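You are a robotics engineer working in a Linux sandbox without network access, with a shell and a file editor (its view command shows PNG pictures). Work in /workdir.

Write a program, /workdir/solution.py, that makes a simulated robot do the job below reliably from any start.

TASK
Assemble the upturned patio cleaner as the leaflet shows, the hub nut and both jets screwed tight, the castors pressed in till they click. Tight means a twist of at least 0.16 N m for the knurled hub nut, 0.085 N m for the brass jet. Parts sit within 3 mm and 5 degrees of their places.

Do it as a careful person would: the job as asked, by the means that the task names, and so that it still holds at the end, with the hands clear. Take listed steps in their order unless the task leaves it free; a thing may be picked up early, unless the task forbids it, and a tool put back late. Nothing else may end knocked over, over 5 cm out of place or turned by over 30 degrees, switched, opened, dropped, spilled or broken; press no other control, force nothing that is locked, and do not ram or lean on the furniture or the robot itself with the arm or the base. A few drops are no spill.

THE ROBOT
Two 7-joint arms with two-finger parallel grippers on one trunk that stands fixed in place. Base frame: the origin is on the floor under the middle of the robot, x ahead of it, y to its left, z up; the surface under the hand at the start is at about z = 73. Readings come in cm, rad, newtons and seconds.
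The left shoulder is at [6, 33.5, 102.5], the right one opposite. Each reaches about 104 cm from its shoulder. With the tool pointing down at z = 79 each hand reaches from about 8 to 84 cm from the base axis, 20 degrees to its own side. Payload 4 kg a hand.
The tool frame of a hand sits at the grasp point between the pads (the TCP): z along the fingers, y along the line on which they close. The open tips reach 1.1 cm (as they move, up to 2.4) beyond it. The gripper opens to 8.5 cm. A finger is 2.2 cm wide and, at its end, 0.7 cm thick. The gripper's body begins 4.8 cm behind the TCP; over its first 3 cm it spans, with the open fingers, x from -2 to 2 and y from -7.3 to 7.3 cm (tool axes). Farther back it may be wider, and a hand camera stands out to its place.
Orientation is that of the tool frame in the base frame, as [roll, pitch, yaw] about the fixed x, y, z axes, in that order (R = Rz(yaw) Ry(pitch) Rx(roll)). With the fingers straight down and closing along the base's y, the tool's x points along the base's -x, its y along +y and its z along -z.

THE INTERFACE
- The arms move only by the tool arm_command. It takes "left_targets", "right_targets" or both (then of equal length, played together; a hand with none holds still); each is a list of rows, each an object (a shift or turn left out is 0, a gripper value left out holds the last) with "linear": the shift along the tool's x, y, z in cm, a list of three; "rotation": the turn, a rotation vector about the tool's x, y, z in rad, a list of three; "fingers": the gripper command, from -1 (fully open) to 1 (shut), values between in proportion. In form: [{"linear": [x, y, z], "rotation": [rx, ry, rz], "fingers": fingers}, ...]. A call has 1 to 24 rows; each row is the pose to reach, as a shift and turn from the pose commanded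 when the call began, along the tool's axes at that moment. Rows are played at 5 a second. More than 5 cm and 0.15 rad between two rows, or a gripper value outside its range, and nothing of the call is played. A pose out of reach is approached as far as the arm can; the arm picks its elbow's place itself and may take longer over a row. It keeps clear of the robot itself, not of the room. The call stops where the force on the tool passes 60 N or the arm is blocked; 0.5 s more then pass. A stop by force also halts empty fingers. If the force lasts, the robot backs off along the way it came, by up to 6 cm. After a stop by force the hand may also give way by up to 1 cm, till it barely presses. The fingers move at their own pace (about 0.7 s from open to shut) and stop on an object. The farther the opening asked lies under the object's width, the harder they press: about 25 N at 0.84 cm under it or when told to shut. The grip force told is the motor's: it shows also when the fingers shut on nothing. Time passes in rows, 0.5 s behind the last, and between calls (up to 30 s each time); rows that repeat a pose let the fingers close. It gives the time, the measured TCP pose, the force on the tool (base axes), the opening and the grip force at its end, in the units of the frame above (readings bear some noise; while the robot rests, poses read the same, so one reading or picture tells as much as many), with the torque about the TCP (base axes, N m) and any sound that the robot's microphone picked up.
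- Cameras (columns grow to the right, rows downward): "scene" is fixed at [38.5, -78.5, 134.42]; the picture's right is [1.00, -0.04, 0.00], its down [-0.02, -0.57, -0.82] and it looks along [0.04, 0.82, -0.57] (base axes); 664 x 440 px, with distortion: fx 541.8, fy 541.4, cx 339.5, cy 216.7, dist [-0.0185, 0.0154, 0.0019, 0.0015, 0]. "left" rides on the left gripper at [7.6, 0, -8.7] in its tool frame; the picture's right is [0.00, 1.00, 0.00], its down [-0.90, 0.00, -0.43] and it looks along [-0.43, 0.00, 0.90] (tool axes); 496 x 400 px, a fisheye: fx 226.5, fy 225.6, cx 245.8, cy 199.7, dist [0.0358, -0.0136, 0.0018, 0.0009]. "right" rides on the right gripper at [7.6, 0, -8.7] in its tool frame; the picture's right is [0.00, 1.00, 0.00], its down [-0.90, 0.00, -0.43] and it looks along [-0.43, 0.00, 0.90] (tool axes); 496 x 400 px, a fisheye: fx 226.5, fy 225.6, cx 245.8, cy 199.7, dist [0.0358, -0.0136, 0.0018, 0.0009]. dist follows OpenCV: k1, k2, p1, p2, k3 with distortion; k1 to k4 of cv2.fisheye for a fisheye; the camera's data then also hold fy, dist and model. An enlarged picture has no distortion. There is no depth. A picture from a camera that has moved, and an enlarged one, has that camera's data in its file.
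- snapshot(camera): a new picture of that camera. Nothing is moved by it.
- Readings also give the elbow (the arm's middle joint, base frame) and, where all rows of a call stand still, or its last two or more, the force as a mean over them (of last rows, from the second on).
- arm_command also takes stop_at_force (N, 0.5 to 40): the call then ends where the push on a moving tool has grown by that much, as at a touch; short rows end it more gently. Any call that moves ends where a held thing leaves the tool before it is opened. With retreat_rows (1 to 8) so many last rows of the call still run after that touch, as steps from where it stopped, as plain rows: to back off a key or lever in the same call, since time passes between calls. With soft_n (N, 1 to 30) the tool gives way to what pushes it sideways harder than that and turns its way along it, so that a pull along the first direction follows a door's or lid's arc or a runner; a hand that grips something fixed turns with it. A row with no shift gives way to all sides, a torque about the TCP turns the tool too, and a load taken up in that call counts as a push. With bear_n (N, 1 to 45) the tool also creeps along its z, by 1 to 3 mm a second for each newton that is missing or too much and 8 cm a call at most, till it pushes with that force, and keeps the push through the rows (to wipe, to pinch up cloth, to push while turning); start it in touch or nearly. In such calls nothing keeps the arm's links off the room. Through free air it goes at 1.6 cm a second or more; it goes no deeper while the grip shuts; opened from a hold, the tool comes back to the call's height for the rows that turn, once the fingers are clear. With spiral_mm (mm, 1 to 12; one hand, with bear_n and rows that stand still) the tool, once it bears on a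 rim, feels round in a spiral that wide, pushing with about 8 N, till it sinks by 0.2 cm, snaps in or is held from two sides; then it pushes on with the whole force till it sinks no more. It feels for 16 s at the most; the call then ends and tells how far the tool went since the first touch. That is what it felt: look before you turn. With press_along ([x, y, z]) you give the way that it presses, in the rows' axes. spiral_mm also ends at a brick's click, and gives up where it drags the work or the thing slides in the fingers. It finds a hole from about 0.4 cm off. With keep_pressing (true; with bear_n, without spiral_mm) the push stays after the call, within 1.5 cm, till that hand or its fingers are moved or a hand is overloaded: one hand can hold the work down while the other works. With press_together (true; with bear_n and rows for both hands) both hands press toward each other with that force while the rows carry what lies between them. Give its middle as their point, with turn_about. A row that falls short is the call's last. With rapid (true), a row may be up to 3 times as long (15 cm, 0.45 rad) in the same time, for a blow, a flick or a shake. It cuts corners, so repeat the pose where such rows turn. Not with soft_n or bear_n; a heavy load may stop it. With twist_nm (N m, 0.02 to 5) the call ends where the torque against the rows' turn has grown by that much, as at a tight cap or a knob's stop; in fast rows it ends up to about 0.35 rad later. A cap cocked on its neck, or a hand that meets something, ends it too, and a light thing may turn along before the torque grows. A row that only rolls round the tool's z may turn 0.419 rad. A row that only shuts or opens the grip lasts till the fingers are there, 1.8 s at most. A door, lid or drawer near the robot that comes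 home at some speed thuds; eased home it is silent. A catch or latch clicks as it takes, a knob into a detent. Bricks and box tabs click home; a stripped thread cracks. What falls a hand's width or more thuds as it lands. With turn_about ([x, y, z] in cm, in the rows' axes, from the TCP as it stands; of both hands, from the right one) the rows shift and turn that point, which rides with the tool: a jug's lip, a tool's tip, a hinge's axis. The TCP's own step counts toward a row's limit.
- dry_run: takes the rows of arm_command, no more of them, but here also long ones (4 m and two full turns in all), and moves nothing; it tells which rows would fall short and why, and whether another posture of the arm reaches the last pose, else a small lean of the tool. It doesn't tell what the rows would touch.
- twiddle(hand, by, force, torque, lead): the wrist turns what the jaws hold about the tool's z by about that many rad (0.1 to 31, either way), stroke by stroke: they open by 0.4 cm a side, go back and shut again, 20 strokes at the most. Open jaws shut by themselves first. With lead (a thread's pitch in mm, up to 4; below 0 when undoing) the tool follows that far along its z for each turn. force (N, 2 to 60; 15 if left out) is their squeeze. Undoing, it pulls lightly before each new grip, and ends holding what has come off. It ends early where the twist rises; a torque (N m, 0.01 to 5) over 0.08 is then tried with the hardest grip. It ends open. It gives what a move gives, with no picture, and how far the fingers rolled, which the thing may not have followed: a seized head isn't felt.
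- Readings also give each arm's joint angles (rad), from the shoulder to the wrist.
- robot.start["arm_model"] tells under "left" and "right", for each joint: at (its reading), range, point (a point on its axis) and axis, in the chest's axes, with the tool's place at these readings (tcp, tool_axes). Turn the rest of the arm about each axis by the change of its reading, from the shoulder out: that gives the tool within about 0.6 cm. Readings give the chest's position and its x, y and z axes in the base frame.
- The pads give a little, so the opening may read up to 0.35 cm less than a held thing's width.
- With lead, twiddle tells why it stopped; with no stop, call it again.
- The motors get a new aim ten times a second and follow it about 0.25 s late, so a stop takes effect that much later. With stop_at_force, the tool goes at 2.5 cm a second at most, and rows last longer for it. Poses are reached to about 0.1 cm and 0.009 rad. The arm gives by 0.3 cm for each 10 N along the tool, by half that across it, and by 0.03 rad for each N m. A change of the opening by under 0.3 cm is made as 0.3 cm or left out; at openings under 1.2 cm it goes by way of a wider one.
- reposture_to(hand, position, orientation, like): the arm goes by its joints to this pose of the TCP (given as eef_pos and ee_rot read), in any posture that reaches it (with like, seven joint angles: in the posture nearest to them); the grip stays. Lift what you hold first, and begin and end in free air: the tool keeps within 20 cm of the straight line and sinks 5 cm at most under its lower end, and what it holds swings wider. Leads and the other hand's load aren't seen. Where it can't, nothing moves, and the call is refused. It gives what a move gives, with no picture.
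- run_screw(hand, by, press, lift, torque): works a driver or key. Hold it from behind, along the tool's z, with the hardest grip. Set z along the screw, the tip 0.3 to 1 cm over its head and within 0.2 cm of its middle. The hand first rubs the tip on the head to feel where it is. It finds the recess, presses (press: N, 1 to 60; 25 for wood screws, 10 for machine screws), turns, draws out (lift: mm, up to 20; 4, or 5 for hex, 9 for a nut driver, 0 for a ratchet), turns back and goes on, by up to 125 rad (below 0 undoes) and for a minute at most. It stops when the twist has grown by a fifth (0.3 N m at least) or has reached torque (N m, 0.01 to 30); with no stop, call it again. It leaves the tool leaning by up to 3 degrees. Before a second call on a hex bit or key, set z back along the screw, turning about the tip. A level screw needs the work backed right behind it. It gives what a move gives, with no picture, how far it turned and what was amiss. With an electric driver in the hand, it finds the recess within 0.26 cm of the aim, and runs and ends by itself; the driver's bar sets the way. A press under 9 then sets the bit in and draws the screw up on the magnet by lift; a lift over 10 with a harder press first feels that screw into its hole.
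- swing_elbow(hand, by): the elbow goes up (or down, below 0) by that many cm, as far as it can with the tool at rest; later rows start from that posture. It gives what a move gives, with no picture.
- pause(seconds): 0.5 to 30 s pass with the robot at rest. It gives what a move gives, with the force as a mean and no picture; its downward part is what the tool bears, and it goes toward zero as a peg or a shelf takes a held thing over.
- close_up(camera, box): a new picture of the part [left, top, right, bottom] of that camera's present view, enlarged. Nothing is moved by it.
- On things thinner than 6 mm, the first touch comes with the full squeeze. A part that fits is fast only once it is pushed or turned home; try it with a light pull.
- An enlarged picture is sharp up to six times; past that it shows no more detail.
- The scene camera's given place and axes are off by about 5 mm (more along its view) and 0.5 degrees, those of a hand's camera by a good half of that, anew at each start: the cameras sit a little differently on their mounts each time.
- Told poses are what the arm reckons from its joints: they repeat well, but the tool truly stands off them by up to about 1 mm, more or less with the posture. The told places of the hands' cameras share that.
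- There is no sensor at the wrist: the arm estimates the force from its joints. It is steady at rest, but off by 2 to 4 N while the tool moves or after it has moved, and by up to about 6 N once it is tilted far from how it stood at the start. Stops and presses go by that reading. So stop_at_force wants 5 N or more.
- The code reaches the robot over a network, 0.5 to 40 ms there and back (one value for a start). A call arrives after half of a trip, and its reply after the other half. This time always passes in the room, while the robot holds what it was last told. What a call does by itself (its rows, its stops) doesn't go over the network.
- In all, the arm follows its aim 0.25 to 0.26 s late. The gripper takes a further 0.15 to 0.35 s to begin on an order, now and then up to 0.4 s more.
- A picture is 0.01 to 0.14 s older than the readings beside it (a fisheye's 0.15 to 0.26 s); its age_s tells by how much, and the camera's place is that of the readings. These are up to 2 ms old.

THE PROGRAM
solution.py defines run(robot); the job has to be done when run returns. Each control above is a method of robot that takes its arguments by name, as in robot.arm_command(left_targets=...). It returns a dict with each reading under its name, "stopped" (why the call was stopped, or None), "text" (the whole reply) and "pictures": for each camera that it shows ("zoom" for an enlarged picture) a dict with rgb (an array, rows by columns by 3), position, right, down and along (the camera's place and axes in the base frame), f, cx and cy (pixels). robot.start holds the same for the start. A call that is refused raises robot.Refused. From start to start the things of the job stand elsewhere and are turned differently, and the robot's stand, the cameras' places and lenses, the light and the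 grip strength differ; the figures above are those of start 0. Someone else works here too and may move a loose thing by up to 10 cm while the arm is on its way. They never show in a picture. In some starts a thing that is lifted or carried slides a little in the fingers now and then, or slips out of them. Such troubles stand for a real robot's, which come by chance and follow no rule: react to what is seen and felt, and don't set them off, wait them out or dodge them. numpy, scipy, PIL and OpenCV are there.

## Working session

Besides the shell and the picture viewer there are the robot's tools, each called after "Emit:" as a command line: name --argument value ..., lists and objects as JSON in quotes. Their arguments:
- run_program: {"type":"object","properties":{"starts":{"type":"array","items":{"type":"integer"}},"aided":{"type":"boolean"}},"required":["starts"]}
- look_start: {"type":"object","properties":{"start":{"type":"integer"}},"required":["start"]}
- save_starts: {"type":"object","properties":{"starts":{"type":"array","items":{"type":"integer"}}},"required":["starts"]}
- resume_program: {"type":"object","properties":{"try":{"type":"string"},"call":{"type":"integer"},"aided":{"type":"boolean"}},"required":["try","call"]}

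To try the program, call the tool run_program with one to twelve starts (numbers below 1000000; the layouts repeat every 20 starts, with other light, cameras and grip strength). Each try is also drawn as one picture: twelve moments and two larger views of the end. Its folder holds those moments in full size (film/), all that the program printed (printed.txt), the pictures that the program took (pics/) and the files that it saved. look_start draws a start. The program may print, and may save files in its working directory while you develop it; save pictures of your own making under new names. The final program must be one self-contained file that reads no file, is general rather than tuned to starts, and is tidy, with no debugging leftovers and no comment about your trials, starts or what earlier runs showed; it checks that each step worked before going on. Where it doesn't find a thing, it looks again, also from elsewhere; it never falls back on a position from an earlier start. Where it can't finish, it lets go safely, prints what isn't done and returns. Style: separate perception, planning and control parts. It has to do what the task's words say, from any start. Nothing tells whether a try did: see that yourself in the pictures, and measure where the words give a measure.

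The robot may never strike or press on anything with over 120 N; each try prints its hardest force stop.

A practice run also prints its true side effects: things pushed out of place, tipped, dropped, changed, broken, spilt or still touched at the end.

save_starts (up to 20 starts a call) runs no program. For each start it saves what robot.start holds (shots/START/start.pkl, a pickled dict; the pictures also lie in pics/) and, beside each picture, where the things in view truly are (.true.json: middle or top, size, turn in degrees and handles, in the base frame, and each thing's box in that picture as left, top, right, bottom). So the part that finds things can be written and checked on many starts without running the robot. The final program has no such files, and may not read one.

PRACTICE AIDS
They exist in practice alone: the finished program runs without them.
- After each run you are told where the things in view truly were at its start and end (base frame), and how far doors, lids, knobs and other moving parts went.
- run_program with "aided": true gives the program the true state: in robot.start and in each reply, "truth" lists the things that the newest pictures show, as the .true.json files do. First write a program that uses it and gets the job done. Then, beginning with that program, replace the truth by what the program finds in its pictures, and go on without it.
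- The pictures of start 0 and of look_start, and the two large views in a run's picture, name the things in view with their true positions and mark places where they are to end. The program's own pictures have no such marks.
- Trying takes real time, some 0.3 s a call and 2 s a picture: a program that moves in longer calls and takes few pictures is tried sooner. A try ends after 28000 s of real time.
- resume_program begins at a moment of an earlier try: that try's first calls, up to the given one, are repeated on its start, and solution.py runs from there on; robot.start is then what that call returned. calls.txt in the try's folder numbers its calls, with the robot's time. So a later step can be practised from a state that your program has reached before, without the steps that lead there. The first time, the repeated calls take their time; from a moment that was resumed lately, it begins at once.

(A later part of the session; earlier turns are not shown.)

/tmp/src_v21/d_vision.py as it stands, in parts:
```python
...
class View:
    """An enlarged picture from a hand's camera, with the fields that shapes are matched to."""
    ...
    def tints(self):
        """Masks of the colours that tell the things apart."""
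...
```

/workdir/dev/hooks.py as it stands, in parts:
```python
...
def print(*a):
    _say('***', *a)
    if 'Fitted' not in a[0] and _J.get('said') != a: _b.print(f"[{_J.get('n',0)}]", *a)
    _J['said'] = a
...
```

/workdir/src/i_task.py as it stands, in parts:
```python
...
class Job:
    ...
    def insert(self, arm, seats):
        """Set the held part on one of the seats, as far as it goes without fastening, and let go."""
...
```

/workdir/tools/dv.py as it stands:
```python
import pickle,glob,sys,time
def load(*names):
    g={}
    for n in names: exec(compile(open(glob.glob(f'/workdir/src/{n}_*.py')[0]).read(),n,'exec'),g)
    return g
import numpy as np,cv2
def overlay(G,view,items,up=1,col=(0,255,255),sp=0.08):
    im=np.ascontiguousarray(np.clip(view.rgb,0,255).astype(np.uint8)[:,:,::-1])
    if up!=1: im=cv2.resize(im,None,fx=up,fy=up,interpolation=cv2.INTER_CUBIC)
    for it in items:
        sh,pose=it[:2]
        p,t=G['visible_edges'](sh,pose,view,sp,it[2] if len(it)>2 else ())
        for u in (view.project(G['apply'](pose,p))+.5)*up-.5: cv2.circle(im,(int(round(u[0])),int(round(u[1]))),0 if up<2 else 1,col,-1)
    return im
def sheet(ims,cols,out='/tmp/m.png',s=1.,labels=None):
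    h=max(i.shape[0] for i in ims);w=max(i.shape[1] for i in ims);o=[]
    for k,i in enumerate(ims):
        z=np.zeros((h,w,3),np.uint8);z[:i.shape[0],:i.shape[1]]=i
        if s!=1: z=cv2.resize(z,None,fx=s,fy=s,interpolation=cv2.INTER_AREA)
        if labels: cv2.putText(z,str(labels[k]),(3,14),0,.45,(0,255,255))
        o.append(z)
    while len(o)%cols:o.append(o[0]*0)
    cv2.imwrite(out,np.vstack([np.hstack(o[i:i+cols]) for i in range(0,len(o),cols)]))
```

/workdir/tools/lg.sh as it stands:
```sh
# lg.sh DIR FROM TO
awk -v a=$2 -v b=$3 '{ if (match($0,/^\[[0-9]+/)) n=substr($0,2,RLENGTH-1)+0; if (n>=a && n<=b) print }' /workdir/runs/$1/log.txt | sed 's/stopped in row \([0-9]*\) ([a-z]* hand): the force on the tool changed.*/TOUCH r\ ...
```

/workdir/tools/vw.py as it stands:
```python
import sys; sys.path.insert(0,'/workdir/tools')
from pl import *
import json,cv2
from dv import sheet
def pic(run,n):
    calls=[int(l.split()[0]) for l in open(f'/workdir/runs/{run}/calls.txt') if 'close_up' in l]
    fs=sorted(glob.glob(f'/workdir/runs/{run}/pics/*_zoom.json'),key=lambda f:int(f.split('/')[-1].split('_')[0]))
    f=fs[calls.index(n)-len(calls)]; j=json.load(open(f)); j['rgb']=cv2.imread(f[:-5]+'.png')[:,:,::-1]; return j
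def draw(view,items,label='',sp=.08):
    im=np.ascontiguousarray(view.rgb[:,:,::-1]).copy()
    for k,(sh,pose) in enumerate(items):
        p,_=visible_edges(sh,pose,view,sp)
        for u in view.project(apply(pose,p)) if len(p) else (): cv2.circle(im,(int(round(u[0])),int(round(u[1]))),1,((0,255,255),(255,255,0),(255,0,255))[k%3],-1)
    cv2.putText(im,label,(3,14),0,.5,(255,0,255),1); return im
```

Emit:
run_program --starts '[42,43,45,46,47,49,50,51,52,53]' --aided true

```text
start 42: the program ran to its end; ended at 1395 s after 679 calls; force stops 0; side effects: none; picture: runs/027_start42/film.png
truly, at the start (base frame, cm): patio cleaner deck middle [49.4, 0.3, 75.9], turned -86.0 degrees; ball bearing middle [46.6, 16.3, 73.6], turned -97.0 degrees; seal collar middle [36.6, 25.7, 73.4], turned -150.0 degrees; spray bar middle [55.4, 21.9, 73.6], turned 1.0 degrees; knurled hub nut middle [30.9, 12.8, 73.7], turned -49.0 degrees; castor middle [30.5, 4.8, 74.0], turned 128.0 degrees; castor middle [30.9, -2.5, 74.0], turned -45.0 degrees; castor middle [29.5, -10.9, 74.0], turned 126.0 degrees; castor middle [41.6, -26.0, 74.0], turned -146.0 degrees; brass jet middle [33.3, -27.2, 73.8], turned 42.0 degrees; brass jet middle [63.2, -16.3, 73.8], turned -128.0 degrees; grease tin middle [53.5, 32.3, 73.8], turned -75.0 degrees; brown mailer right inner wall middle [38.7, 33.7, 73.1], turned to -0.0 degrees (shut 90.0, open 0.0); brown mailer right wall top middle [38.7, 36.7, 73.1], turned to -0.0 degrees (shut 90.0, open 0.0); brown mailer right back ear middle [46.0, 41.0, 73.1], turned to 0.0 degrees (shut 90.0, open 0.0); brown mailer right lid wing middle [53.4, 41.8, 73.1], turned to 0.0 degrees (shut 90.0, open 0.0)
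truly, at the end (base frame, cm): patio cleaner deck middle [49.3, 0.1, 75.9], turned -85.0 degrees; ball bearing middle [49.3, 0.1, 74.8], turned -101.0 degrees; seal collar middle [49.3, 0.1, 75.9], turned -173.0 degrees; spray bar middle [49.2, 0.1, 76.9], turned -85.0 degrees; knurled hub nut middle [49.3, 0.1, 78.3], turned 1.0 degrees; castor middle [38.6, 8.5, 76.9], turned -85.0 degrees; castor middle [40.4, -11.2, 76.9], turned -83.0 degrees; castor middle [60.1, -9.4, 76.9], turned -84.0 degrees; castor middle [58.3, 10.3, 76.9], turned -83.0 degrees; brass jet middle [50.0, -7.6, 77.9], turned -17.0 degrees; brass jet middle [48.5, 7.9, 77.9], turned 6.0 degrees; alloy pump head middle [36.0, -57.0, 75.5], turned -90.0 degrees; brown mailer front wall middle [31.3, 51.5, 73.1], turned to 0.0 degrees (shut 90.0, open 0.0); brown mailer middle [38.7, 51.5, 73.1], turned -90.0 degrees; brown mailer right front ear middle [31.4, 41.0, 73.1], turned to -0.0 degrees (shut 90.0, open 0.0); seal retainer middle [36.5, -40.2, 73.5], turned -90.0 degrees
truly, parts that move: brown mailer right inner wall turns from 90 (shut) to 0 (open) degrees: -0 at the start, -0 to -0 on the way, -0 at the end; brown mailer right wall top turns from 90 (shut) to 0 (open) degrees: -0 at the start, -0 to -0 on the way, -0 at the end; brown mailer right back ear turns from 90 (shut) to 0 (open) degrees: 0 at the start, 0 to 0 on the way, 0 at the end; brown mailer right lid wing turns from 90 (shut) to 0 (open) degrees: 0 at the start, 0 to 0 on the way, 0 at the end; brown mailer right outer wall turns from 90 (shut) to 0 (open) degrees: -0 at the start, -0 to -0 on the way, -0 at the end; brown mailer right front ear turns from 90 (shut) to 0 (open) degrees: -0 at the start, -0 to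 -0 on the way, -0 at the end; brown mailer front wall turns from 90 (shut) to 0 (open) degrees: 0 at the start, 0 to 0 on the way, 0 at the end; brown mailer left front ear turns from 90 (shut) to 0 (open) degrees: -0 at the start, -0 to -0 on the way, -0 at the end
[679] The patio cleaner is assembled.

start 43: the program ran to its end; ended at 1509 s after 768 calls; force stops 0; side effects: none; picture: runs/027_start43/film.png
truly, at the start (base frame, cm): patio cleaner deck middle [55.9, 4.6, 75.9], turned -88.0 degrees; ball bearing middle [62.7, 26.4, 73.6], turned 109.0 degrees; seal collar middle [33.3, -3.6, 73.4], turned -65.0 degrees; spray bar middle [50.2, 26.6, 73.6], turned -175.0 degrees; knurled hub nut middle [37.0, 2.2, 73.7], turned -65.0 degrees; castor middle [64.4, -18.9, 74.0], turned 71.0 degrees; castor middle [40.4, 18.2, 74.0], turned 178.0 degrees; castor middle [54.6, -19.8, 74.0], turned 85.0 degrees; castor middle [39.4, -15.7, 74.0], turned -19.0 degrees; brass jet middle [46.4, -19.3, 73.8], turned 112.0 degrees; brass jet middle [67.3, -9.9, 73.8], turned 140.0 degrees; cup seal middle [47.9, -29.1, 73.4], turned -90.0 degrees; cup seal middle [54.8, -28.8, 73.4], turned -90.0 degrees; cup seal middle [41.8, -28.6, 73.4], turned -90.0 degrees; hollow dowel middle [61.5, -29.0, 73.6], turned -90.0 degrees; seal retainer middle [48.1, -35.7, 73.5], turned -90.0 degrees
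truly, at the end (base frame, cm): patio cleaner deck middle [55.9, 4.6, 75.9], turned -88.0 degrees; ball bearing middle [55.9, 4.6, 74.8], turned 91.0 degrees; seal collar middle [55.9, 4.6, 75.9], turned -36.0 degrees; spray bar middle [55.9, 4.7, 76.9], turned 92.0 degrees; knurled hub nut middle [55.9, 4.6, 78.3], turned -41.0 degrees; castor middle [45.7, 13.6, 76.9], turned -88.0 degrees; castor middle [65.5, 14.3, 76.9], turned -88.0 degrees; castor middle [66.1, -5.5, 76.9], turned -88.0 degrees; castor middle [46.3, -6.2, 76.9], turned -88.0 degrees; brass jet middle [55.6, 12.5, 77.9], turned -179.0 degrees; brass jet middle [56.2, -3.1, 77.9], turned -179.0 degrees; alloy pump head middle [41.0, -52.0, 75.5], turned -90.0 degrees; brown mailer right front ear middle [36.4, 46.0, 73.1], turned to -0.0 degrees (shut 90.0, open 0.0); brown mailer front wall middle [36.3, 56.5, 73.1], turned to 0.0 degrees (shut 90.0, open 0.0); brown mailer right outer wall middle [43.7, 44.9, 73.1], turned to -0.0 degrees (shut 90.0, open 0.0); brown mailer middle [43.7, 56.5, 73.1], turned -90.0 degrees
truly, parts that move: brown mailer right inner wall turns from 90 (shut) to 0 (open) degrees: -0 at the start, -0 to -0 on the way, -0 at the end; brown mailer right wall top turns from 90 (shut) to 0 (open) degrees: -0 at the start, -0 to -0 on the way, -0 at the end; brown mailer right front ear turns from 90 (shut) to 0 (open) degrees: -0 at the start, -0 to -0 on the way, -0 at the end; brown mailer right outer wall turns from 90 (shut) to 0 (open) degrees: -0 at the start, -0 to -0 on the way, -0 at the end; brown mailer right back ear turns from 90 (shut) to 0 (open) degrees: 0 at the start, 0 to 0 on the way, 0 at the end; brown mailer front wall turns from 90 (shut)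 to 0 (open) degrees: 0 at the start, 0 to 0 on the way, 0 at the end; brown mailer right lid wing turns from 90 (shut) to 0 (open) degrees: 0 at the start, 0 to 0 on the way, 0 at the end
[527] Setback: something lies where the castor was to go
[768] The patio cleaner is assembled.

start 45: the program ran to its end; ended at 1530 s after 819 calls; force stops 0; side effects: none; picture: runs/027_start45/film.png
truly, at the start (base frame, cm): patio cleaner deck middle [48.0, 8.5, 75.9], turned -90.0 degrees; ball bearing middle [63.3, 8.0, 73.6], turned 168.0 degrees; seal collar middle [66.8, 31.2, 73.4], turned -114.0 degrees; spray bar middle [36.7, 31.2, 73.6], turned 135.0 degrees; knurled hub nut middle [30.8, 16.1, 73.7], turned -38.0 degrees; castor middle [29.7, 1.6, 74.0], turned 16.0 degrees; castor middle [29.8, -8.9, 74.0], turned 10.0 degrees; castor middle [63.5, -8.4, 74.0], turned 111.0 degrees; castor middle [39.5, -6.1, 76.2], turned -112.0 degrees; brass jet middle [40.6, -16.0, 73.8], turned -20.0 degrees; brass jet middle [54.7, -14.8, 73.8], turned -122.0 degrees; cup seal middle [49.8, -23.8, 73.4], turned -90.0 degrees; hollow dowel middle [56.5, -24.0, 73.6], turned -90.0 degrees; cup seal middle [42.9, -24.1, 73.4], turned -90.0 degrees; seal retainer middle [49.7, -30.4, 73.5], turned -90.0 degrees; hollow dowel middle [56.5, -30.5, 73.6], turned -90.0 degrees
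truly, at the end (base frame, cm): patio cleaner deck middle [48.0, 8.5, 75.9], turned -90.0 degrees; ball bearing middle [48.0, 8.5, 74.8], turned 155.0 degrees; seal collar middle [48.0, 8.6, 75.9], turned -169.0 degrees; spray bar middle [48.0, 8.6, 76.9], turned 90.0 degrees; knurled hub nut middle [48.0, 8.5, 78.3], turned -21.0 degrees; castor middle [38.1, 17.9, 76.9], turned -89.0 degrees; castor middle [57.9, -2.0, 76.9], turned -90.0 degrees; castor middle [57.9, 17.8, 76.9], turned -90.0 degrees; castor middle [38.1, -1.9, 76.9], turned -90.0 degrees; brass jet middle [48.0, 16.3, 77.9], turned -177.0 degrees; brass jet middle [48.0, 0.7, 77.9], turned -15.0 degrees; alloy pump head middle [36.0, -47.0, 75.5], turned -90.0 degrees; brown mailer right front ear middle [31.4, 51.0, 73.1], turned to -0.0 degrees (shut 90.0, open 0.0); brown mailer right outer wall middle [38.7, 49.9, 73.1], turned to -0.0 degrees (shut 90.0, open 0.0); brown mailer right wall top middle [38.7, 46.7, 73.1], turned to -0.0 degrees (shut 90.0, open 0.0); brown mailer right inner wall middle [38.7, 43.7, 73.1], turned to -0.0 degrees (shut 90.0, open 0.0)
truly, parts that move: brown mailer right inner wall turns from 90 (shut) to 0 (open) degrees: -0 at the start, -0 to -0 on the way, -0 at the end; brown mailer right wall top turns from 90 (shut) to 0 (open) degrees: -0 at the start, -0 to -0 on the way, -0 at the end; brown mailer right outer wall turns from 90 (shut) to 0 (open) degrees: -0 at the start, -0 to -0 on the way, -0 at the end; brown mailer right front ear turns from 90 (shut) to 0 (open) degrees: -0 at the start, -0 to -0 on the way, -0 at the end; brown mailer right back ear turns from 90 (shut) to 0 (open) degrees: 0 at the start, 0 to 0 on the way, 0 at the end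; brown mailer right lid wing turns from 90 (shut) to 0 (open) degrees: 0 at the start, 0 to 0 on the way, 0 at the end; brown mailer front wall turns from 90 (shut) to 0 (open) degrees: 0 at the start, 0 to 0 on the way, 0 at the end
[108] Setback: the blue collar isn't where it was seen
[576] Setback: the castor left the fingers
[819] The patio cleaner is assembled.

start 46: the program ran to its end; ended at 1367 s after 671 calls; force stops 0; side effects: none; picture: runs/027_start46/film.png
truly, at the start (base frame, cm): patio cleaner deck middle [53.0, 8.5, 75.9], turned -90.0 degrees; ball bearing middle [52.5, 24.8, 73.6], turned 62.0 degrees; seal collar middle [69.1, 18.8, 73.4], turned 170.0 degrees; spray bar middle [36.0, 16.7, 73.6], turned -90.0 degrees; knurled hub nut middle [65.5, 27.6, 73.7], turned 77.0 degrees; castor middle [35.7, -6.1, 74.0], turned 31.0 degrees; castor middle [37.1, 3.2, 74.0], turned -96.0 degrees; castor middle [68.2, -0.4, 74.0], turned 157.0 degrees; castor middle [68.4, -16.6, 74.0], turned -159.0 degrees; brass jet middle [40.7, -15.7, 73.8], turned -55.0 degrees; brass jet middle [50.4, -15.6, 73.8], turned -134.0 degrees; cup seal middle [41.8, -23.6, 73.4], turned -90.0 degrees; cup seal middle [47.9, -24.1, 73.4], turned -90.0 degrees; cup seal middle [54.8, -23.8, 73.4], turned -90.0 degrees; seal retainer middle [41.5, -30.2, 73.5], turned -90.0 degrees; seal retainer middle [48.1, -30.7, 73.5], turned -90.0 degrees
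truly, at the end (base frame, cm): patio cleaner deck middle [53.0, 8.5, 75.9], turned -90.0 degrees; ball bearing middle [53.0, 8.5, 74.8], turned 50.0 degrees; seal collar middle [53.0, 8.4, 75.9], turned 153.0 degrees; spray bar middle [53.0, 8.4, 76.9], turned -90.0 degrees; knurled hub nut middle [53.0, 8.5, 78.3], turned 60.0 degrees; castor middle [62.8, -2.1, 76.9], turned -91.0 degrees; castor middle [43.0, -2.0, 76.9], turned -90.0 degrees; castor middle [43.1, 17.8, 76.9], turned -90.0 degrees; castor middle [62.9, 17.7, 76.9], turned -90.0 degrees; brass jet middle [53.0, 16.2, 77.9], turned 163.0 degrees; brass jet middle [52.9, 0.6, 77.9], turned -1.0 degrees; alloy pump head middle [41.0, -47.0, 75.5], turned -90.0 degrees; brown mailer right front ear middle [36.4, 51.0, 73.1], turned to -0.0 degrees (shut 90.0, open 0.0); brown mailer right outer wall middle [43.7, 49.9, 73.1], turned to -0.0 degrees (shut 90.0, open 0.0); brown mailer right wall top middle [43.7, 46.7, 73.1], turned to -0.0 degrees (shut 90.0, open 0.0); brown mailer front wall middle [36.3, 61.5, 73.1], turned to 0.0 degrees (shut 90.0, open 0.0)
truly, parts that move: brown mailer right inner wall turns from 90 (shut) to 0 (open) degrees: -0 at the start, -0 to -0 on the way, -0 at the end; brown mailer right wall top turns from 90 (shut) to 0 (open) degrees: -0 at the start, -0 to -0 on the way, -0 at the end; brown mailer right outer wall turns from 90 (shut) to 0 (open) degrees: -0 at the start, -0 to -0 on the way, -0 at the end; brown mailer right front ear turns from 90 (shut) to 0 (open) degrees: -0 at the start, -0 to -0 on the way, -0 at the end; brown mailer right back ear turns from 90 (shut) to 0 (open) degrees: 0 at the start, 0 to 0 on the way, 0 at the end; brown mailer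 front wall turns from 90 (shut) to 0 (open) degrees: 0 at the start, 0 to 0 on the way, 0 at the end; brown mailer right lid wing turns from 90 (shut) to 0 (open) degrees: 0 at the start, 0 to 0 on the way, 0 at the end
[671] The patio cleaner is assembled.

start 47: the program ran to its end; ended at 1668 s after 901 calls; force stops 0; side effects: none; picture: runs/027_start47/film.png
truly, at the start (base frame, cm): patio cleaner deck middle [44.5, 1.1, 75.9], turned -179.0 degrees; ball bearing middle [52.2, 17.9, 73.6], turned 92.0 degrees; seal collar middle [41.2, 18.2, 73.4], turned -121.0 degrees; spray bar middle [35.2, 24.5, 73.6], turned 177.0 degrees; knurled hub nut middle [26.0, -16.7, 73.7], turned -24.0 degrees; castor middle [45.3, -23.4, 74.0], turned -26.0 degrees; castor middle [48.3, -14.8, 74.0], turned -98.0 degrees; castor middle [25.7, -0.5, 74.0], turned -34.0 degrees; castor middle [56.5, -26.5, 74.0], turned -149.0 degrees; brass jet middle [33.3, -13.4, 73.8], turned 110.0 degrees; brass jet middle [26.9, -27.1, 73.8], turned 54.0 degrees; hollow dowel middle [51.5, -40.5, 73.6], turned -90.0 degrees; seal retainer middle [44.7, -40.4, 73.5], turned -90.0 degrees; hollow dowel middle [51.5, -34.0, 73.6], turned -90.0 degrees; cup seal middle [44.8, -33.8, 73.4], turned -90.0 degrees; seal retainer middle [38.1, -40.7, 73.5], turned -90.0 degrees
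truly, at the end (base frame, cm): patio cleaner deck middle [44.5, 1.2, 75.9], turned -179.0 degrees; ball bearing middle [44.5, 1.2, 74.8], turned 87.0 degrees; seal collar middle [44.5, 1.2, 75.9], turned -135.0 degrees; spray bar middle [44.6, 1.3, 76.9], turned -180.0 degrees; knurled hub nut middle [44.5, 1.2, 78.3], turned 7.0 degrees; castor middle [54.0, -8.5, 76.9], turned -179.0 degrees; castor middle [33.9, 11.0, 76.9], turned -179.0 degrees; castor middle [34.2, -8.8, 76.9], turned -179.0 degrees; castor middle [53.7, 11.3, 76.9], turned -178.0 degrees; brass jet middle [36.8, 1.2, 77.9], turned 165.0 degrees; brass jet middle [52.4, 1.3, 77.9], turned 89.0 degrees; alloy pump head middle [31.0, -57.0, 75.5], turned -90.0 degrees; brown mailer middle [33.7, 51.5, 73.1], turned -90.0 degrees; brown mailer front wall middle [26.3, 51.5, 73.1], turned to 0.0 degrees (shut 90.0, open 0.0); seal retainer middle [31.5, -40.2, 73.5], turned -90.0 degrees; brown mailer back wall middle [41.1, 51.5, 73.1], turned to -0.0 degrees (shut 90.0, open 0.0)
truly, parts that move: brown mailer right inner wall turns from 90 (shut) to 0 (open) degrees: -0 at the start, -0 to -0 on the way, -0 at the end; brown mailer right wall top turns from 90 (shut) to 0 (open) degrees: -0 at the start, -0 to -0 on the way, -0 at the end; brown mailer right front ear turns from 90 (shut) to 0 (open) degrees: -0 at the start, -0 to -0 on the way, -0 at the end; brown mailer right outer wall turns from 90 (shut) to 0 (open) degrees: -0 at the start, -0 to -0 on the way, -0 at the end; brown mailer right lid wing turns from 90 (shut) to 0 (open) degrees: 0 at the start, 0 to 0 on the way, 0 at the end; brown mailer right back ear turns from 90 (shut) to 0 (open) degrees: 0 at the start, 0 to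 0 on the way, 0 at the end; brown mailer front wall turns from 90 (shut) to 0 (open) degrees: 0 at the start, 0 to 0 on the way, 0 at the end; brown mailer back wall turns from 90 (shut) to 0 (open) degrees: -0 at the start, -0 to -0 on the way, -0 at the end
[240] Setback: the brass jet isn't where it was seen
[425] Setback: the brass jet isn't on its seat
[522] Setback: the brass jet doesn't sit right
[901] The patio cleaner is assembled.

start 49: the program ran to its end; ended at 1386 s after 987 calls; force stops 0; side effects: tp retainer0 was pushed out of place; pc deck is still touched; picture: runs/027_start49/film.png
truly, at the start (base frame, cm): patio cleaner deck middle [46.4, -1.0, 75.9], turned -94.0 degrees; ball bearing middle [29.0, -15.2, 73.6], turned -141.0 degrees; seal collar middle [58.6, 22.6, 73.4], turned -157.0 degrees; spray bar middle [50.1, 14.8, 73.6], turned 7.0 degrees; knurled hub nut middle [32.1, 22.1, 73.7], turned 1.0 degrees; castor middle [43.1, -27.1, 74.0], turned 70.0 degrees; castor middle [51.7, -24.2, 74.0], turned -95.0 degrees; castor middle [65.0, -29.8, 74.0], turned 125.0 degrees; castor middle [57.5, -23.7, 74.0], turned -132.0 degrees; brass jet middle [28.3, 5.1, 73.8], turned 20.0 degrees; brass jet middle [61.2, 2.2, 73.8], turned 111.0 degrees; cup seal middle [49.8, -33.8, 73.4], turned -90.0 degrees; hollow dowel middle [56.5, -34.0, 73.6], turned -90.0 degrees; cup seal middle [42.9, -34.1, 73.4], turned -90.0 degrees; grease tin middle [53.5, 32.3, 73.8], turned -75.0 degrees; cup seal middle [36.8, -33.6, 73.4], turned -90.0 degrees
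truly, at the end (base frame, cm): patio cleaner deck middle [25.8, -49.1, 78.2], turned -161.0 degrees; ball bearing middle [26.5, -49.1, 77.4], turned 171.0 degrees; seal collar middle [25.7, -49.1, 78.2], turned 92.0 degrees; spray bar middle [25.0, -49.1, 78.9], turned 19.0 degrees; knurled hub nut middle [24.1, -49.1, 79.9], turned -85.0 degrees; castor middle [43.1, -27.1, 74.0], turned 70.0 degrees; castor middle [51.7, -24.2, 74.0], turned -95.0 degrees; castor middle [65.0, -29.8, 74.0], turned 125.0 degrees; castor middle [57.5, -23.7, 74.0], turned -132.0 degrees; brass jet middle [29.9, -47.2, 84.8], turned 112.0 degrees; brass jet middle [19.7, -50.0, 70.2], turned -175.0 degrees; alloy pump head middle [36.0, -57.0, 75.5], turned -90.0 degrees; brown mailer front wall middle [31.3, 51.5, 73.1], turned to 0.0 degrees (shut 90.0, open 0.0); brown mailer middle [38.7, 51.5, 73.1], turned -90.0 degrees; brown mailer right front ear middle [31.4, 41.0, 73.1], turned to -0.0 degrees (shut 90.0, open 0.0); brown mailer left front ear middle [31.4, 62.0, 73.1], turned to -0.0 degrees (shut 90.0, open 0.0)
truly, parts that move: brown mailer right inner wall turns from 90 (shut) to 0 (open) degrees: -0 at the start, -0 to -0 on the way, -0 at the end; brown mailer right wall top turns from 90 (shut) to 0 (open) degrees: -0 at the start, -0 to -0 on the way, -0 at the end; brown mailer right outer wall turns from 90 (shut) to 0 (open) degrees: -0 at the start, -0 to -0 on the way, -0 at the end; brown mailer right front ear turns from 90 (shut) to 0 (open) degrees: -0 at the start, -0 to -0 on the way, -0 at the end; brown mailer right lid wing turns from 90 (shut) to 0 (open) degrees: 0 at the start, 0 to 0 on the way, 0 at the end; brown mailer right back ear turns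 from 90 (shut) to 0 (open) degrees: 0 at the start, 0 to 0 on the way, 0 at the end; brown mailer front wall turns from 90 (shut) to 0 (open) degrees: 0 at the start, 0 to 0 on the way, 0 at the end; brown mailer left front ear turns from 90 (shut) to 0 (open) degrees: -0 at the start, -0 to -0 on the way, -0 at the end
[82] Setback: the ball bearing left the fingers
[154] Setback: a finger met something at the ball bearing
[603] Setback: the brass jet left the fingers
[685] Setback: the right hand was stopped: stopped in row 5 (right hand): the force on the tool changed by as much as was asked; the commanded pose now lies on the row's line, as far along as the tool got
[747] Setback: the deck isn't to be seen
[986] Setback: the brass jet left the fingers
[987] Not done: brass jet, castor, castor, castor, castor

start 50: the program ran to its end; ended at 639 s after 506 calls; force stops 0; side effects: none; picture: runs/027_start50/film.png
truly, at the start (base frame, cm): patio cleaner deck middle [48.0, 8.5, 75.9], turned -90.0 degrees; ball bearing middle [53.3, 29.1, 73.6], turned 139.0 degrees; seal collar middle [29.0, 11.8, 73.4], turned 55.0 degrees; spray bar middle [39.8, 32.3, 73.6], turned -24.0 degrees; knurled hub nut middle [31.8, 4.9, 73.7], turned -57.0 degrees; castor middle [63.1, 12.3, 74.0], turned 86.0 degrees; castor middle [40.8, 23.2, 74.0], turned -2.0 degrees; castor middle [31.6, 18.5, 74.0], turned 113.0 degrees; castor middle [58.2, -17.6, 74.0], turned -117.0 degrees; brass jet middle [44.3, -5.3, 73.8], turned 104.0 degrees; brass jet middle [63.3, -2.1, 73.8], turned -115.0 degrees; cup seal middle [42.9, -24.1, 73.4], turned -90.0 degrees; cup seal middle [49.8, -23.8, 73.4], turned -90.0 degrees; grease tin middle [53.5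, 42.3, 73.8], turned -75.0 degrees; cup seal middle [36.8, -23.6, 73.4], turned -90.0 degrees; hollow dowel middle [56.5, -24.0, 73.6], turned -90.0 degrees
truly, at the end (base frame, cm): patio cleaner deck middle [48.0, 8.5, 75.9], turned -90.0 degrees; ball bearing middle [48.0, 8.5, 74.8], turned 95.0 degrees; seal collar middle [29.0, 11.8, 73.4], turned 55.0 degrees; spray bar middle [39.8, 32.3, 73.6], turned -24.0 degrees; knurled hub nut middle [31.8, 4.9, 73.7], turned -57.0 degrees; castor middle [63.1, 12.3, 74.0], turned 86.0 degrees; castor middle [40.8, 23.2, 74.0], turned -2.0 degrees; castor middle [31.6, 18.5, 74.0], turned 113.0 degrees; castor middle [58.2, -17.6, 74.0], turned -117.0 degrees; brass jet middle [44.3, -5.3, 73.8], turned 104.0 degrees; brass jet middle [63.3, -2.1, 73.8], turned -115.0 degrees; alloy pump head middle [36.0, -47.0, 75.5], turned -90.0 degrees; brown mailer right front ear middle [31.4, 51.0, 73.1], turned to -0.0 degrees (shut 90.0, open 0.0); brown mailer right outer wall middle [38.7, 49.8, 73.1], turned to -0.0 degrees (shut 90.0, open 0.0); brown mailer right wall top middle [38.7, 46.7, 73.1], turned to -0.0 degrees (shut 90.0, open 0.0); brown mailer right inner wall middle [38.7, 43.7, 73.1], turned to -0.0 degrees (shut 90.0, open 0.0)
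truly, parts that move: brown mailer right inner wall turns from 90 (shut) to 0 (open) degrees: -0 at the start, -0 to -0 on the way, -0 at the end; brown mailer right wall top turns from 90 (shut) to 0 (open) degrees: -0 at the start, -0 to -0 on the way, -0 at the end; brown mailer right outer wall turns from 90 (shut) to 0 (open) degrees: -0 at the start, -0 to -0 on the way, -0 at the end; brown mailer right front ear turns from 90 (shut) to 0 (open) degrees: -0 at the start, -0 to -0 on the way, -0 at the end; brown mailer right back ear turns from 90 (shut) to 0 (open) degrees: 0 at the start, 0 to 0 on the way, 0 at the end; brown mailer right lid wing turns from 90 (shut) to 0 (open) degrees: 0 at the start, 0 to 0 on the way, 0 at the end; brown mailer front wall turns from 90 (shut) to 0 (open) degrees: 0 at the start, 0 to 0 on the way, 0 at the end
[82] Setback: the ball bearing left the fingers
[150] Setback: the ball bearing isn't where it was seen
[506] Not done: ball bearing, blue collar, spray bar, hub nut, brass jet, brass jet, castor, castor, castor, castor

start 51: the program ran to its end; ended at 1423 s after 709 calls; force stops 0; side effects: none; picture: runs/027_start51/film.png
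truly, at the start (base frame, cm): patio cleaner deck middle [42.5, -7.2, 75.9], turned -89.0 degrees; ball bearing middle [40.7, 25.9, 73.6], turned 155.0 degrees; seal collar middle [41.7, 12.8, 73.4], turned 145.0 degrees; spray bar middle [34.3, 20.1, 73.6], turned -2.0 degrees; knurled hub nut middle [30.6, 9.6, 73.7], turned -115.0 degrees; castor middle [46.1, -31.7, 74.0], turned 173.0 degrees; castor middle [24.0, -1.7, 74.0], turned 167.0 degrees; castor middle [27.7, -25.8, 74.0], turned -98.0 degrees; castor middle [38.9, -31.2, 74.0], turned -163.0 degrees; brass jet middle [25.0, -7.8, 73.8], turned 73.0 degrees; brass jet middle [54.4, -22.7, 73.8], turned 3.0 degrees; grease tin middle [48.5, 27.3, 73.8], turned -75.0 degrees; leaflet middle [69.3, -3.0, 86.3], turned -95.0 degrees; cup seal middle [44.8, -38.8, 73.4], turned -90.0 degrees; hollow dowel middle [51.5, -39.0, 73.6], turned -90.0 degrees; cup seal middle [37.9, -39.1, 73.4], turned -90.0 degrees
truly, at the end (base frame, cm): patio cleaner deck middle [42.2, -7.3, 75.9], turned -90.0 degrees; ball bearing middle [42.2, -7.3, 74.8], turned 136.0 degrees; seal collar middle [42.2, -7.3, 75.9], turned 127.0 degrees; spray bar middle [42.2, -7.3, 76.9], turned -90.0 degrees; knurled hub nut middle [42.2, -7.3, 78.3], turned -140.0 degrees; castor middle [52.0, 2.1, 76.9], turned -89.0 degrees; castor middle [52.2, -17.7, 76.9], turned -90.0 degrees; castor middle [32.2, 1.9, 76.9], turned -90.0 degrees; castor middle [32.4, -17.9, 76.9], turned -89.0 degrees; brass jet middle [42.2, -15.1, 77.9], turned 0.0 degrees; brass jet middle [42.2, 0.5, 77.9], turned -165.0 degrees; alloy pump head middle [31.0, -62.0, 75.5], turned -90.0 degrees; seal retainer middle [31.5, -45.2, 73.5], turned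 -90.0 degrees; brown mailer middle [33.7, 46.5, 73.1], turned -90.0 degrees; seal retainer middle [38.1, -45.7, 73.5], turned -90.0 degrees; brown mailer front wall middle [26.3, 46.5, 73.1], turned to 0.0 degrees (shut 90.0, open 0.0)
truly, parts that move: brown mailer right inner wall turns from 90 (shut) to 0 (open) degrees: -0 at the start, -0 to -0 on the way, -0 at the end; brown mailer right wall top turns from 90 (shut) to 0 (open) degrees: -0 at the start, -0 to -0 on the way, -0 at the end; brown mailer right back ear turns from 90 (shut) to 0 (open) degrees: 0 at the start, 0 to 0 on the way, 0 at the end; brown mailer right front ear turns from 90 (shut) to 0 (open) degrees: -0 at the start, -0 to -0 on the way, -0 at the end; brown mailer right outer wall turns from 90 (shut) to 0 (open) degrees: -0 at the start, -0 to -0 on the way, -0 at the end; brown mailer right lid wing turns from 90 (shut) to 0 (open) degrees: 0 at the start, 0 to 0 on the way, 0 at the end; brown mailer lid turns from 90 (shut) to 0 (open) degrees: -0 at the start, -0 to -0 on the way, -0 at the end; brown mailer tuck flap turns from 90 (shut) to 0 (open) degrees: -0 at the start, -0 to -0 on the way, -0 at the end
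[709] The patio cleaner is assembled.

start 52: the program ran to its end; ended at 271 s after 423 calls; force stops 0; side effects: none; picture: runs/027_start52/film.png
truly, at the start (base frame, cm): patio cleaner deck middle [44.4, 3.6, 75.9], turned 178.0 degrees; ball bearing middle [61.5, -4.3, 73.6], turned 102.0 degrees; seal collar middle [63.1, 21.1, 73.4], turned -22.0 degrees; spray bar middle [48.0, 21.2, 73.6], turned -13.0 degrees; knurled hub nut middle [59.2, 5.6, 73.7], turned -101.0 degrees; castor middle [31.1, -20.4, 74.0], turned 28.0 degrees; castor middle [46.1, -14.1, 74.0], turned 60.0 degrees; castor middle [40.5, -25.3, 74.0], turned -72.0 degrees; castor middle [52.8, -22.5, 74.0], turned -131.0 degrees; brass jet middle [59.6, -17.3, 73.8], turned 57.0 degrees; brass jet middle [28.8, -8.0, 73.8], turned 133.0 degrees; cup seal middle [49.8, -33.8, 73.4], turned -90.0 degrees; cup seal middle [42.9, -34.1, 73.4], turned -90.0 degrees; hollow dowel middle [56.5, -34.0, 73.6], turned -90.0 degrees; cup seal middle [36.8, -33.6, 73.4], turned -90.0 degrees; seal retainer middle [49.7, -40.4, 73.5], turned -90.0 degrees
truly, at the end (base frame, cm): patio cleaner deck middle [44.4, 3.6, 75.9], turned 178.0 degrees; ball bearing middle [61.5, -4.3, 73.6], turned 102.0 degrees; seal collar middle [63.1, 21.1, 73.4], turned -22.0 degrees; spray bar middle [48.0, 21.2, 73.6], turned -13.0 degrees; knurled hub nut middle [59.2, 5.6, 73.7], turned -101.0 degrees; castor middle [31.1, -20.4, 74.0], turned 28.0 degrees; castor middle [46.1, -14.1, 74.0], turned 60.0 degrees; castor middle [40.5, -25.3, 74.0], turned -72.0 degrees; castor middle [52.8, -22.5, 74.0], turned -131.0 degrees; brass jet middle [59.6, -17.3, 73.8], turned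 57.0 degrees; brass jet middle [28.8, -8.0, 73.8], turned 133.0 degrees; alloy pump head middle [36.0, -57.0, 75.5], turned -90.0 degrees; brown mailer front wall middle [31.3, 51.5, 73.1], turned to 0.0 degrees (shut 90.0, open 0.0); brown mailer middle [38.7, 51.5, 73.1], turned -90.0 degrees; brown mailer right front ear middle [31.4, 41.0, 73.1], turned to -0.0 degrees (shut 90.0, open 0.0); seal retainer middle [36.5, -40.2, 73.5], turned -90.0 degrees
truly, parts that move: brown mailer right inner wall turns from 90 (shut) to 0 (open) degrees: -0 at the start, -0 to -0 on the way, -0 at the end; brown mailer right wall top turns from 90 (shut) to 0 (open) degrees: -0 at the start, -0 to -0 on the way, -0 at the end; brown mailer right outer wall turns from 90 (shut) to 0 (open) degrees: -0 at the start, -0 to -0 on the way, -0 at the end; brown mailer right front ear turns from 90 (shut) to 0 (open) degrees: -0 at the start, -0 to -0 on the way, -0 at the end; brown mailer right lid wing turns from 90 (shut) to 0 (open) degrees: 0 at the start, 0 to 0 on the way, 0 at the end; brown mailer right back ear turns from 90 (shut) to 0 (open) degrees: 0 at the start, 0 to 0 on the way, 0 at the end; brown mailer front wall turns from 90 (shut) to 0 (open) degrees: 0 at the start, 0 to 0 on the way, 0 at the end; brown mailer left front ear turns from 90 (shut) to 0 (open) degrees: -0 at the start, -0 to -0 on the way, -0 at the end
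[65] Setback: the deck isn't to be seen
[423] Not done: ball bearing, blue collar, spray bar, hub nut, brass jet, brass jet, castor, castor, castor, castor

start 53: the program ran to its end; ended at 1443 s after 739 calls; force stops 0; side effects: none; picture: runs/027_start53/film.png
truly, at the start (base frame, cm): patio cleaner deck middle [48.8, 7.4, 75.9], turned -90.0 degrees; ball bearing middle [53.4, 26.2, 73.6], turned -31.0 degrees; seal collar middle [32.2, 6.8, 73.4], turned 167.0 degrees; spray bar middle [44.5, 34.9, 73.6], turned 11.0 degrees; knurled hub nut middle [32.3, 15.8, 73.7], turned -124.0 degrees; castor middle [35.5, 26.5, 74.0], turned 61.0 degrees; castor middle [31.2, -0.8, 74.0], turned 99.0 degrees; castor middle [57.5, -12.0, 74.0], turned -108.0 degrees; castor middle [32.1, -12.5, 74.0], turned -20.0 degrees; brass jet middle [51.1, -15.8, 73.8], turned -28.0 degrees; brass jet middle [38.2, -13.6, 73.8], turned -88.0 degrees; cup seal middle [49.8, -23.8, 73.4], turned -90.0 degrees; hollow dowel middle [56.5, -24.0, 73.6], turned -90.0 degrees; cup seal middle [42.9, -24.1, 73.4], turned -90.0 degrees; seal retainer middle [49.7, -30.4, 73.5], turned -90.0 degrees; hollow dowel middle [56.5, -30.5, 73.6], turned -90.0 degrees
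truly, at the end (base frame, cm): patio cleaner deck middle [48.8, 7.3, 75.9], turned -90.0 degrees; ball bearing middle [48.8, 7.3, 74.8], turned -47.0 degrees; seal collar middle [48.8, 7.3, 75.9], turned -179.0 degrees; spray bar middle [48.8, 7.3, 76.9], turned -90.0 degrees; knurled hub nut middle [48.8, 7.3, 78.3], turned -110.0 degrees; castor middle [58.7, 16.6, 76.9], turned -89.0 degrees; castor middle [58.7, -3.2, 76.9], turned -91.0 degrees; castor middle [38.9, 16.6, 76.9], turned -89.0 degrees; castor middle [38.9, -3.2, 76.9], turned -89.0 degrees; brass jet middle [48.8, 15.1, 77.9], turned -180.0 degrees; brass jet middle [48.8, -0.5, 77.9], turned -14.0 degrees; alloy pump head middle [36.0, -47.0, 75.5], turned -90.0 degrees; brown mailer right front ear middle [31.4, 51.0, 73.1], turned to -0.0 degrees (shut 90.0, open 0.0); brown mailer right outer wall middle [38.7, 49.9, 73.1], turned to -0.0 degrees (shut 90.0, open 0.0); brown mailer right wall top middle [38.7, 46.7, 73.1], turned to -0.0 degrees (shut 90.0, open 0.0); brown mailer right inner wall middle [38.7, 43.7, 73.1], turned to -0.0 degrees (shut 90.0, open 0.0)
truly, parts that move: brown mailer right inner wall turns from 90 (shut) to 0 (open) degrees: -0 at the start, -0 to -0 on the way, -0 at the end; brown mailer right wall top turns from 90 (shut) to 0 (open) degrees: -0 at the start, -0 to -0 on the way, -0 at the end; brown mailer right front ear turns from 90 (shut) to 0 (open) degrees: -0 at the start, -0 to -0 on the way, -0 at the end; brown mailer right outer wall turns from 90 (shut) to 0 (open) degrees: -0 at the start, -0 to -0 on the way, -0 at the end; brown mailer right back ear turns from 90 (shut) to 0 (open) degrees: 0 at the start, 0 to 0 on the way, 0 at the end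; brown mailer right lid wing turns from 90 (shut) to 0 (open) degrees: 0 at the start, 0 to 0 on the way, 0 at the end; brown mailer front wall turns from 90 (shut) to 0 (open) degrees: 0 at the start, 0 to 0 on the way, 0 at the end
[515] Setback: the castor left the fingers
[739] The patio cleaner is assembled.
```

```bash
cd /workdir; sh tools/lg.sh 027_start49 596 750 230 | grep -v "^ *castor\|TRUE castor" | head -60; sed -n 676,692p runs/027_start49/calls.txt | cut -c1-200
```

```text
[603] TRUE brass jet [46. -5.7 74.2] 22.0 tilt 90
[603] reposture_to {} [53.78, -2.99, 86.13] F [-1.1, 0.2, -1.3] gap 0.0 heard: thud | stopped (left hand): the held thing left the tool; the commanded pose is now the measured one
[603] *** Setback: the brass jet left the fingers
[665] seat s0.58 [ 0.03 -0.02 0.05 -0. 0.01 0. ] deckz 73.03 | deck s0.61 [-0.15 0.06 -0.09 -0. ] play -3.0
[665] seat s0.65 [-0. 0.09 0.05 -0.01 0. 0. ] deckz 73.03 | deck s0.61 [-0.15 0.06 -0.09 -0. ] play -3.0
[665] seat s0.62 [ 0.02 -0.07 0.05 -0. 0. -0. ] deckz 73.02 | deck s0.61 [-0.15 0.06 -0.09 -0. ] play -3.0
[665] survey True votes 0.87 
 deck 46.3,-1.2,75.8 86 lean 0 s0.65 
 brass jet 45.9,-5.7,74.1 -159 lean 90 s0.48 
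[665] CHOOSE brass jet [45.93 -5.68 74.12] right cost 8.02 w2.02 grasp 1.91 spare 1.4 pick tilt 0u camyaw 90 place tilt 0u camyaw 39 [42.51 15.16 73.8 ] STOPOVER
[670] part brass jet s0.62 lean 90 [46.06 -5.76 74.13] [ 0.14 -0.08 0. 0. -0. 0.03]
[674] part brass jet s0.59 lean 90 [46.06 -5.77 74.13] [-0. -0. 0. -0. -0. -0.01]
[678] part brass jet s0.60 lean 90 [46.05 -5.78 74.13] [-0.01 -0.01 0. -0. 0. 0.01]
[682] TRUE patio cleaner deck [46.8 -1.1 80.7] -98.0 tilt 28
[682] TRUE ball bearing [46.7 -1.6 79.8] -120.0 tilt 28
[682] TRUE seal collar [46.8 -1.2 80.7] 163.0 tilt 29
[682] TRUE spray bar [46.9 -0.7 81.6] 79.0 tilt 30
[682] TRUE knurled hub nut [47.1 0. 82.8] -15.0 tilt 28
[682] TRUE brass jet [48.3 6.5 78.6] -179.0 tilt 30
[683] TRUE patio cleaner deck [57.1 4.3 81. ] -107.0 tilt 30
[683] TRUE ball bearing [56.9 3.8 80. ] -130.0 tilt 30
[683] TRUE seal collar [57. 4.2 81. ] 154.0 tilt 30
[683] TRUE spray bar [57.3 4.7 81.9] 69.0 tilt 32
[683] TRUE knurled hub nut [57.6 5.3 83.1] -25.0 tilt 30
[683] TRUE brass jet [59.8 11.4 78.6] 171.0 tilt 32
[684] TRUE patio cleaner deck [63.3 7.7 81.2] -109.0 tilt 30
[684] TRUE ball bearing [63.1 7.3 80.3] -132.0 tilt 30
[684] TRUE seal collar [63.3 7.7 81.2] 151.0 tilt 31
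[684] TRUE spray bar [63.6 8.2 82.1] 69.0 tilt 32
[684] TRUE knurled hub nut [63.9 8.8 83.3] -28.0 tilt 30
[684] TRUE brass jet [66.3 14.8 78.8] 169.0 tilt 32
[685] TRUE patio cleaner deck [64. 9. 75.9] -95.0 tilt 0
[685] TRUE ball bearing [64. 9. 74.8] -116.0 tilt 0
[685] TRUE seal collar [64. 9. 75.9] 165.0 tilt 1
[685] TRUE spray bar [64. 9. 76.9] 80.0 tilt 2
[685] TRUE knurled hub nut [64. 9. 78.3] -12.0 tilt 0
[685] TRUE brass jet [65.4 16.7 77.7] -175.0 tilt 2
[685] TRUE brass jet [64.3 5.7 74.2] 23.0 tilt 90
[685] {'sf': 12.0} [63.13, 2.66, 77.68] F [-5.6, -4.1, -6.3] gap 2.71 TOUCH r5
[685] *** Setback: the right hand was stopped: TOUCH r5
[686] TRUE patio cleaner deck [63.9 8.4 80.1] -99.0 tilt 23
[686] TRUE ball bearing [63.8 8.1 79.2] -121.0 tilt 23
[686] TRUE seal collar [63.9 8.4 80.2] 160.0 tilt 24
[686] TRUE spray bar [64.1 8.8 81.1] 76.0 tilt 25
[686] TRUE knurled hub nut [64.3 9.3 82.3] -17.0 tilt 23
[686] TRUE brass jet [66. 16. 78.8] 178.0 tilt 25
[686] TRUE brass jet [63.7 4.7 79.7] 16.0 tilt 106
[688] TRUE patio cleaner deck [ 57.8 -11.6 87.5] -127.0 tilt 62
[688] TRUE ball bearing [ 57.1 -12.2 86.9] -169.0 tilt 63
[688] TRUE seal collar [ 57.8 -11.6 87.5] 128.0 tilt 64
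[688] TRUE spray bar [ 58.5 -11. 87.9] 45.0 tilt 65
[688] TRUE knurled hub nut [ 59.5 -10.3 88.6] -51.0 tilt 62
[688] TRUE brass jet [61.5 -8.1 81.3] 137.0 tilt 65
[688] TRUE brass jet [59.7 -8.9 77.9] 55.0 tilt 86
[689] TRUE patio cleaner deck [ 44.4 -24.8 91.9] -145.0 tilt 63
[689] TRUE ball bearing [ 43.5 -25.2 91.4] 172.0 tilt 63
[689] TRUE seal collar [ 44.4 -24.8 91.9] 111.0 tilt 65
[689] TRUE spray bar [ 45.2 -24.5 92.3] 27.0 tilt 66
[689] TRUE knurled hub nut [ 46.4 -24. 92.9] -69.0 tilt 63
[689] TRUE brass jet [ 48.9 -22.7 85.6] 119.0 tilt 66
676 1177.2 s arm_command
677 1178.2 s pause
678 1178.2 s close_up
679 1179.9 s arm_command
680 1181.6 s arm_command
681 1183.1 s arm_command
682 1184.8 s arm_command
683 1186.9 s reposture_to
684 1188.7 s reposture_to
685 1192.8 s arm_command
686 1194.5 s arm_command
687 1195.4 s arm_command
688 1198.2 s reposture_to
689 1200.9 s reposture_to
690 1202.8 s reposture_to
691 1203.8 s pause
692 1203.8 s close_up
```

```bash
cd /workdir && ls runs/027_start49 | grep -v "^v0" | head -30; grep -n "682\|683" runs/027_start49/calls.txt | head; sh tools/lg.sh 027_start50 76 330 200 | grep -v "^ *castor\|TRUE castor\|seat s\|^ *brass\|^ *hub\|^ *spray\|^ *blue" | head -40; sh tools/lg.sh 027_start52 0 130 200 | head
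```

```text
bench143.pkl
bench217.pkl
bench290.pkl
bench65.pkl
bench665.pkl
bench747.pkl
bench806.pkl
bench865.pkl
bench924.pkl
bench983.pkl
calls.txt
film
film.png
log.txt
pics
printed.txt
solution.py
state143.pkl
state217.pkl
state290.pkl
state321.pkl
state356.pkl
state394.pkl
state465.pkl
state483.pkl
state503.pkl
state565.pkl
state582.pkl
state65.pkl
state665.pkl
682:682 1184.8 s arm_command
683:683 1186.9 s reposture_to
[77] part ball bearing s0.94 lean 0 [53.38 29.02 73.62] [ 0.02 -0.05 -0. -0. -0. -0.08]
[82] TRUE ball bearing [48. 8.5 74.8] 95.0 tilt 0
[82] reposture_to {} [48.0, 8.54, 85.57] F [-0.4, 1.5, 2.2] gap 0.0 stopped (left hand): the held thing left the tool; the commanded pose is now the measured one
[82] *** Setback: the ball bearing left the fingers
[143] survey True votes 0.12 
 deck 48.0,8.5,75.8 90 lean 0 s0.80 
 ball bearing 32.2,18.8,74.6 51 lean 92 s0.55 
[143] CHOOSE ball bearing [32.25 18.84 74.6 ] left cost 6.14 w3.20 grasp 0.80 spare 1.4 pick tilt 35d camyaw -39 place tilt 57u camyaw -150 [32. 23. 73.] STOPOVER
[150] part ball bearing s0.55 lean 92 [32.25 18.84 74.6 ] [0. 0. 0. 0. 0. 0.]
[150] *** Setback: the ball bearing isn't where it was seen
[210] survey True votes 0.2 
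 deck 48.0,8.6,75.7 90 lean 0 s0.75 
 ball bearing 47.8,8.6,75.4 99 lean 34 s0.91 
[210] CHOOSE ball bearing [47.82 8.57 75.41] right cost 1.97 w3.20 grasp 1.61 spare 1.4 pick tilt 17d camyaw -3 place tilt 17u camyaw 60 [48.02 8.57 74.1 ] seat
[215] part ball bearing s0.61 lean 29 [48.15 8.46 75.22] [ 0.34 -0.11 -0.2 -0.04 -0.08 0.11]
[219] part ball bearing s0.61 lean 29 [48.15 8.46 75.22] [0. 0. 0. 0. 0. 0.]
[219] *** Setback: the ball bearing isn't where it was seen
[282] survey True votes 0.27 
 deck 48.0,8.5,75.7 90 lean 0 s0.75 
 ball bearing 63.8,12.2,74.6 -167 lean 90 s0.49 
[282] CHOOSE ball bearing [63.81 12.23 74.6 ] left cost 5.07 w3.37 grasp 1.58 spare 1.4 pick tilt 34u camyaw -105 place tilt 18d camyaw 50 [64.14 23.46 74.23] STOPOVER
[286] part ball bearing s0.45 lean 90 [63.8 12.18 74.6 ] [-0.01 -0.04 0. -0. -0. 0.19]
[291] part ball bearing s0.45 lean 90 [63.8 12.18 74.6 ] [0. 0. 0. 0. 0. 0.]
[291] *** Setback: the ball bearing isn't where it was seen
[7] mount left [ 0.28 0.06 -0.36] 0.96
[39] mount right [ 0.22 -0.3 -0.05] 0.95
[65] survey False votes 0.0
[65] *** Setback: the deck isn't to be seen
[124] survey False votes 0.0
[124] *** Setback: the deck isn't to be seen
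```

```bash
cd /workdir && cat tools/sv.py; cat > /tmp/d.py <<'E'
import sys; sys.path.insert(0,'/workdir/tools')
from vw import *
calls=[int(l.split()[0]) for l in open('runs/027_start52/calls.txt') if 'close_up' in l and int(l.split()[0])<=65]
ims=[]
for n in calls:
    p=pic('027_start52',n)
    if p['f']<420:
        v=View(p); im=np.ascontiguousarray(v.rgb[:,:,::-1]); m=np.dstack([v.tints['bare'],v.tints['table'],v.tints['red']])*255
        ims.append(np.vstack([cv2.resize(im,(300,300)),cv2.resize(m,(300,300))]))
print(len(ims)); cv2.imwrite('/tmp/m.png',np.hstack(ims[2:8]))
E
python3 /tmp/d.py
```

```text
# offline survey on the pictures of a run: sv.py RUN N
import sys; sys.path.insert(0,'/workdir/tools')
from pl import *
import json,cv2
def survey_views(run,n,J):
    ns=sorted(int(f.split('bench')[1][:-4]) for f in glob.glob(f'/workdir/runs/{run}/bench*.pkl')); k=min(range(len(ns)),key=lambda i:abs(ns[i]-n))
    gs=[]
    for f in sorted(glob.glob(f'/workdir/runs/{run}/pics/*_zoom.json'),key=lambda f:int(f.split('/')[-1].split('_')[0])):
        j=json.load(open(f)); j['file']=f[:-5]+'.png'
        if gs and np.linalg.norm(np.subtract(gs[-1][0]['position'],j['position']))<.3: gs[-1].append(j)
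        else: gs.append([j])
    gs=[g[-5:] for g in gs if len(g)>=5 and g[0]['position'][2]>106 and abs(g[0]['along'][0]+.43)<.02][8*k:8*k+8]
    for g in gs:
        for j in g: j['rgb']=cv2.imread(j['file'])[:,:,::-1]
    wide,close=[],[]
    for g in gs:
        arm=J.arms[0] if g[0]['position'][1]>1 else J.arms[1]
        tool=pointing_down(np.array(g[0]['position'])-(7.6,0,8.7),math.pi)
        V=[View(j,arm.mount,[apply(tool,c) for c in hand_corners(8.5)]) for j in g]; wide.append(V[0]); close+=V[1:]
    return wide,close
if __name__=='__main__':
  for a in sys.argv[1:]:
    run,n=a.split(':'); n=int(n); J=job(run,n); b=J.bench; wide,close=survey_views(run,n,J); t=time.time()
    old=list(b.loose); missing=[s.kind for st in STEPS for s in st if s not in b.fitted]
    b.update(wide,close,{k:missing.count(k) for k in missing})
    print(a,len(wide),f'{time.time()-t:.0f}s deck {b.deck.score:.2f}',' '.join(f"{p.kind.name.split()[-1]} {p.score:.2f}"+('' if any(o.kind is p.kind and o.away(p.middle)<.5 for o in old) else f' NEW{p.middle}') for p in b.loose), 'LOST',[(o.kind.name,o.middle,round(o.score,2)) for o in old if not any(o.kind is p.kind and o.away(p.middle)<.5 for p in b.loose)])
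8
```

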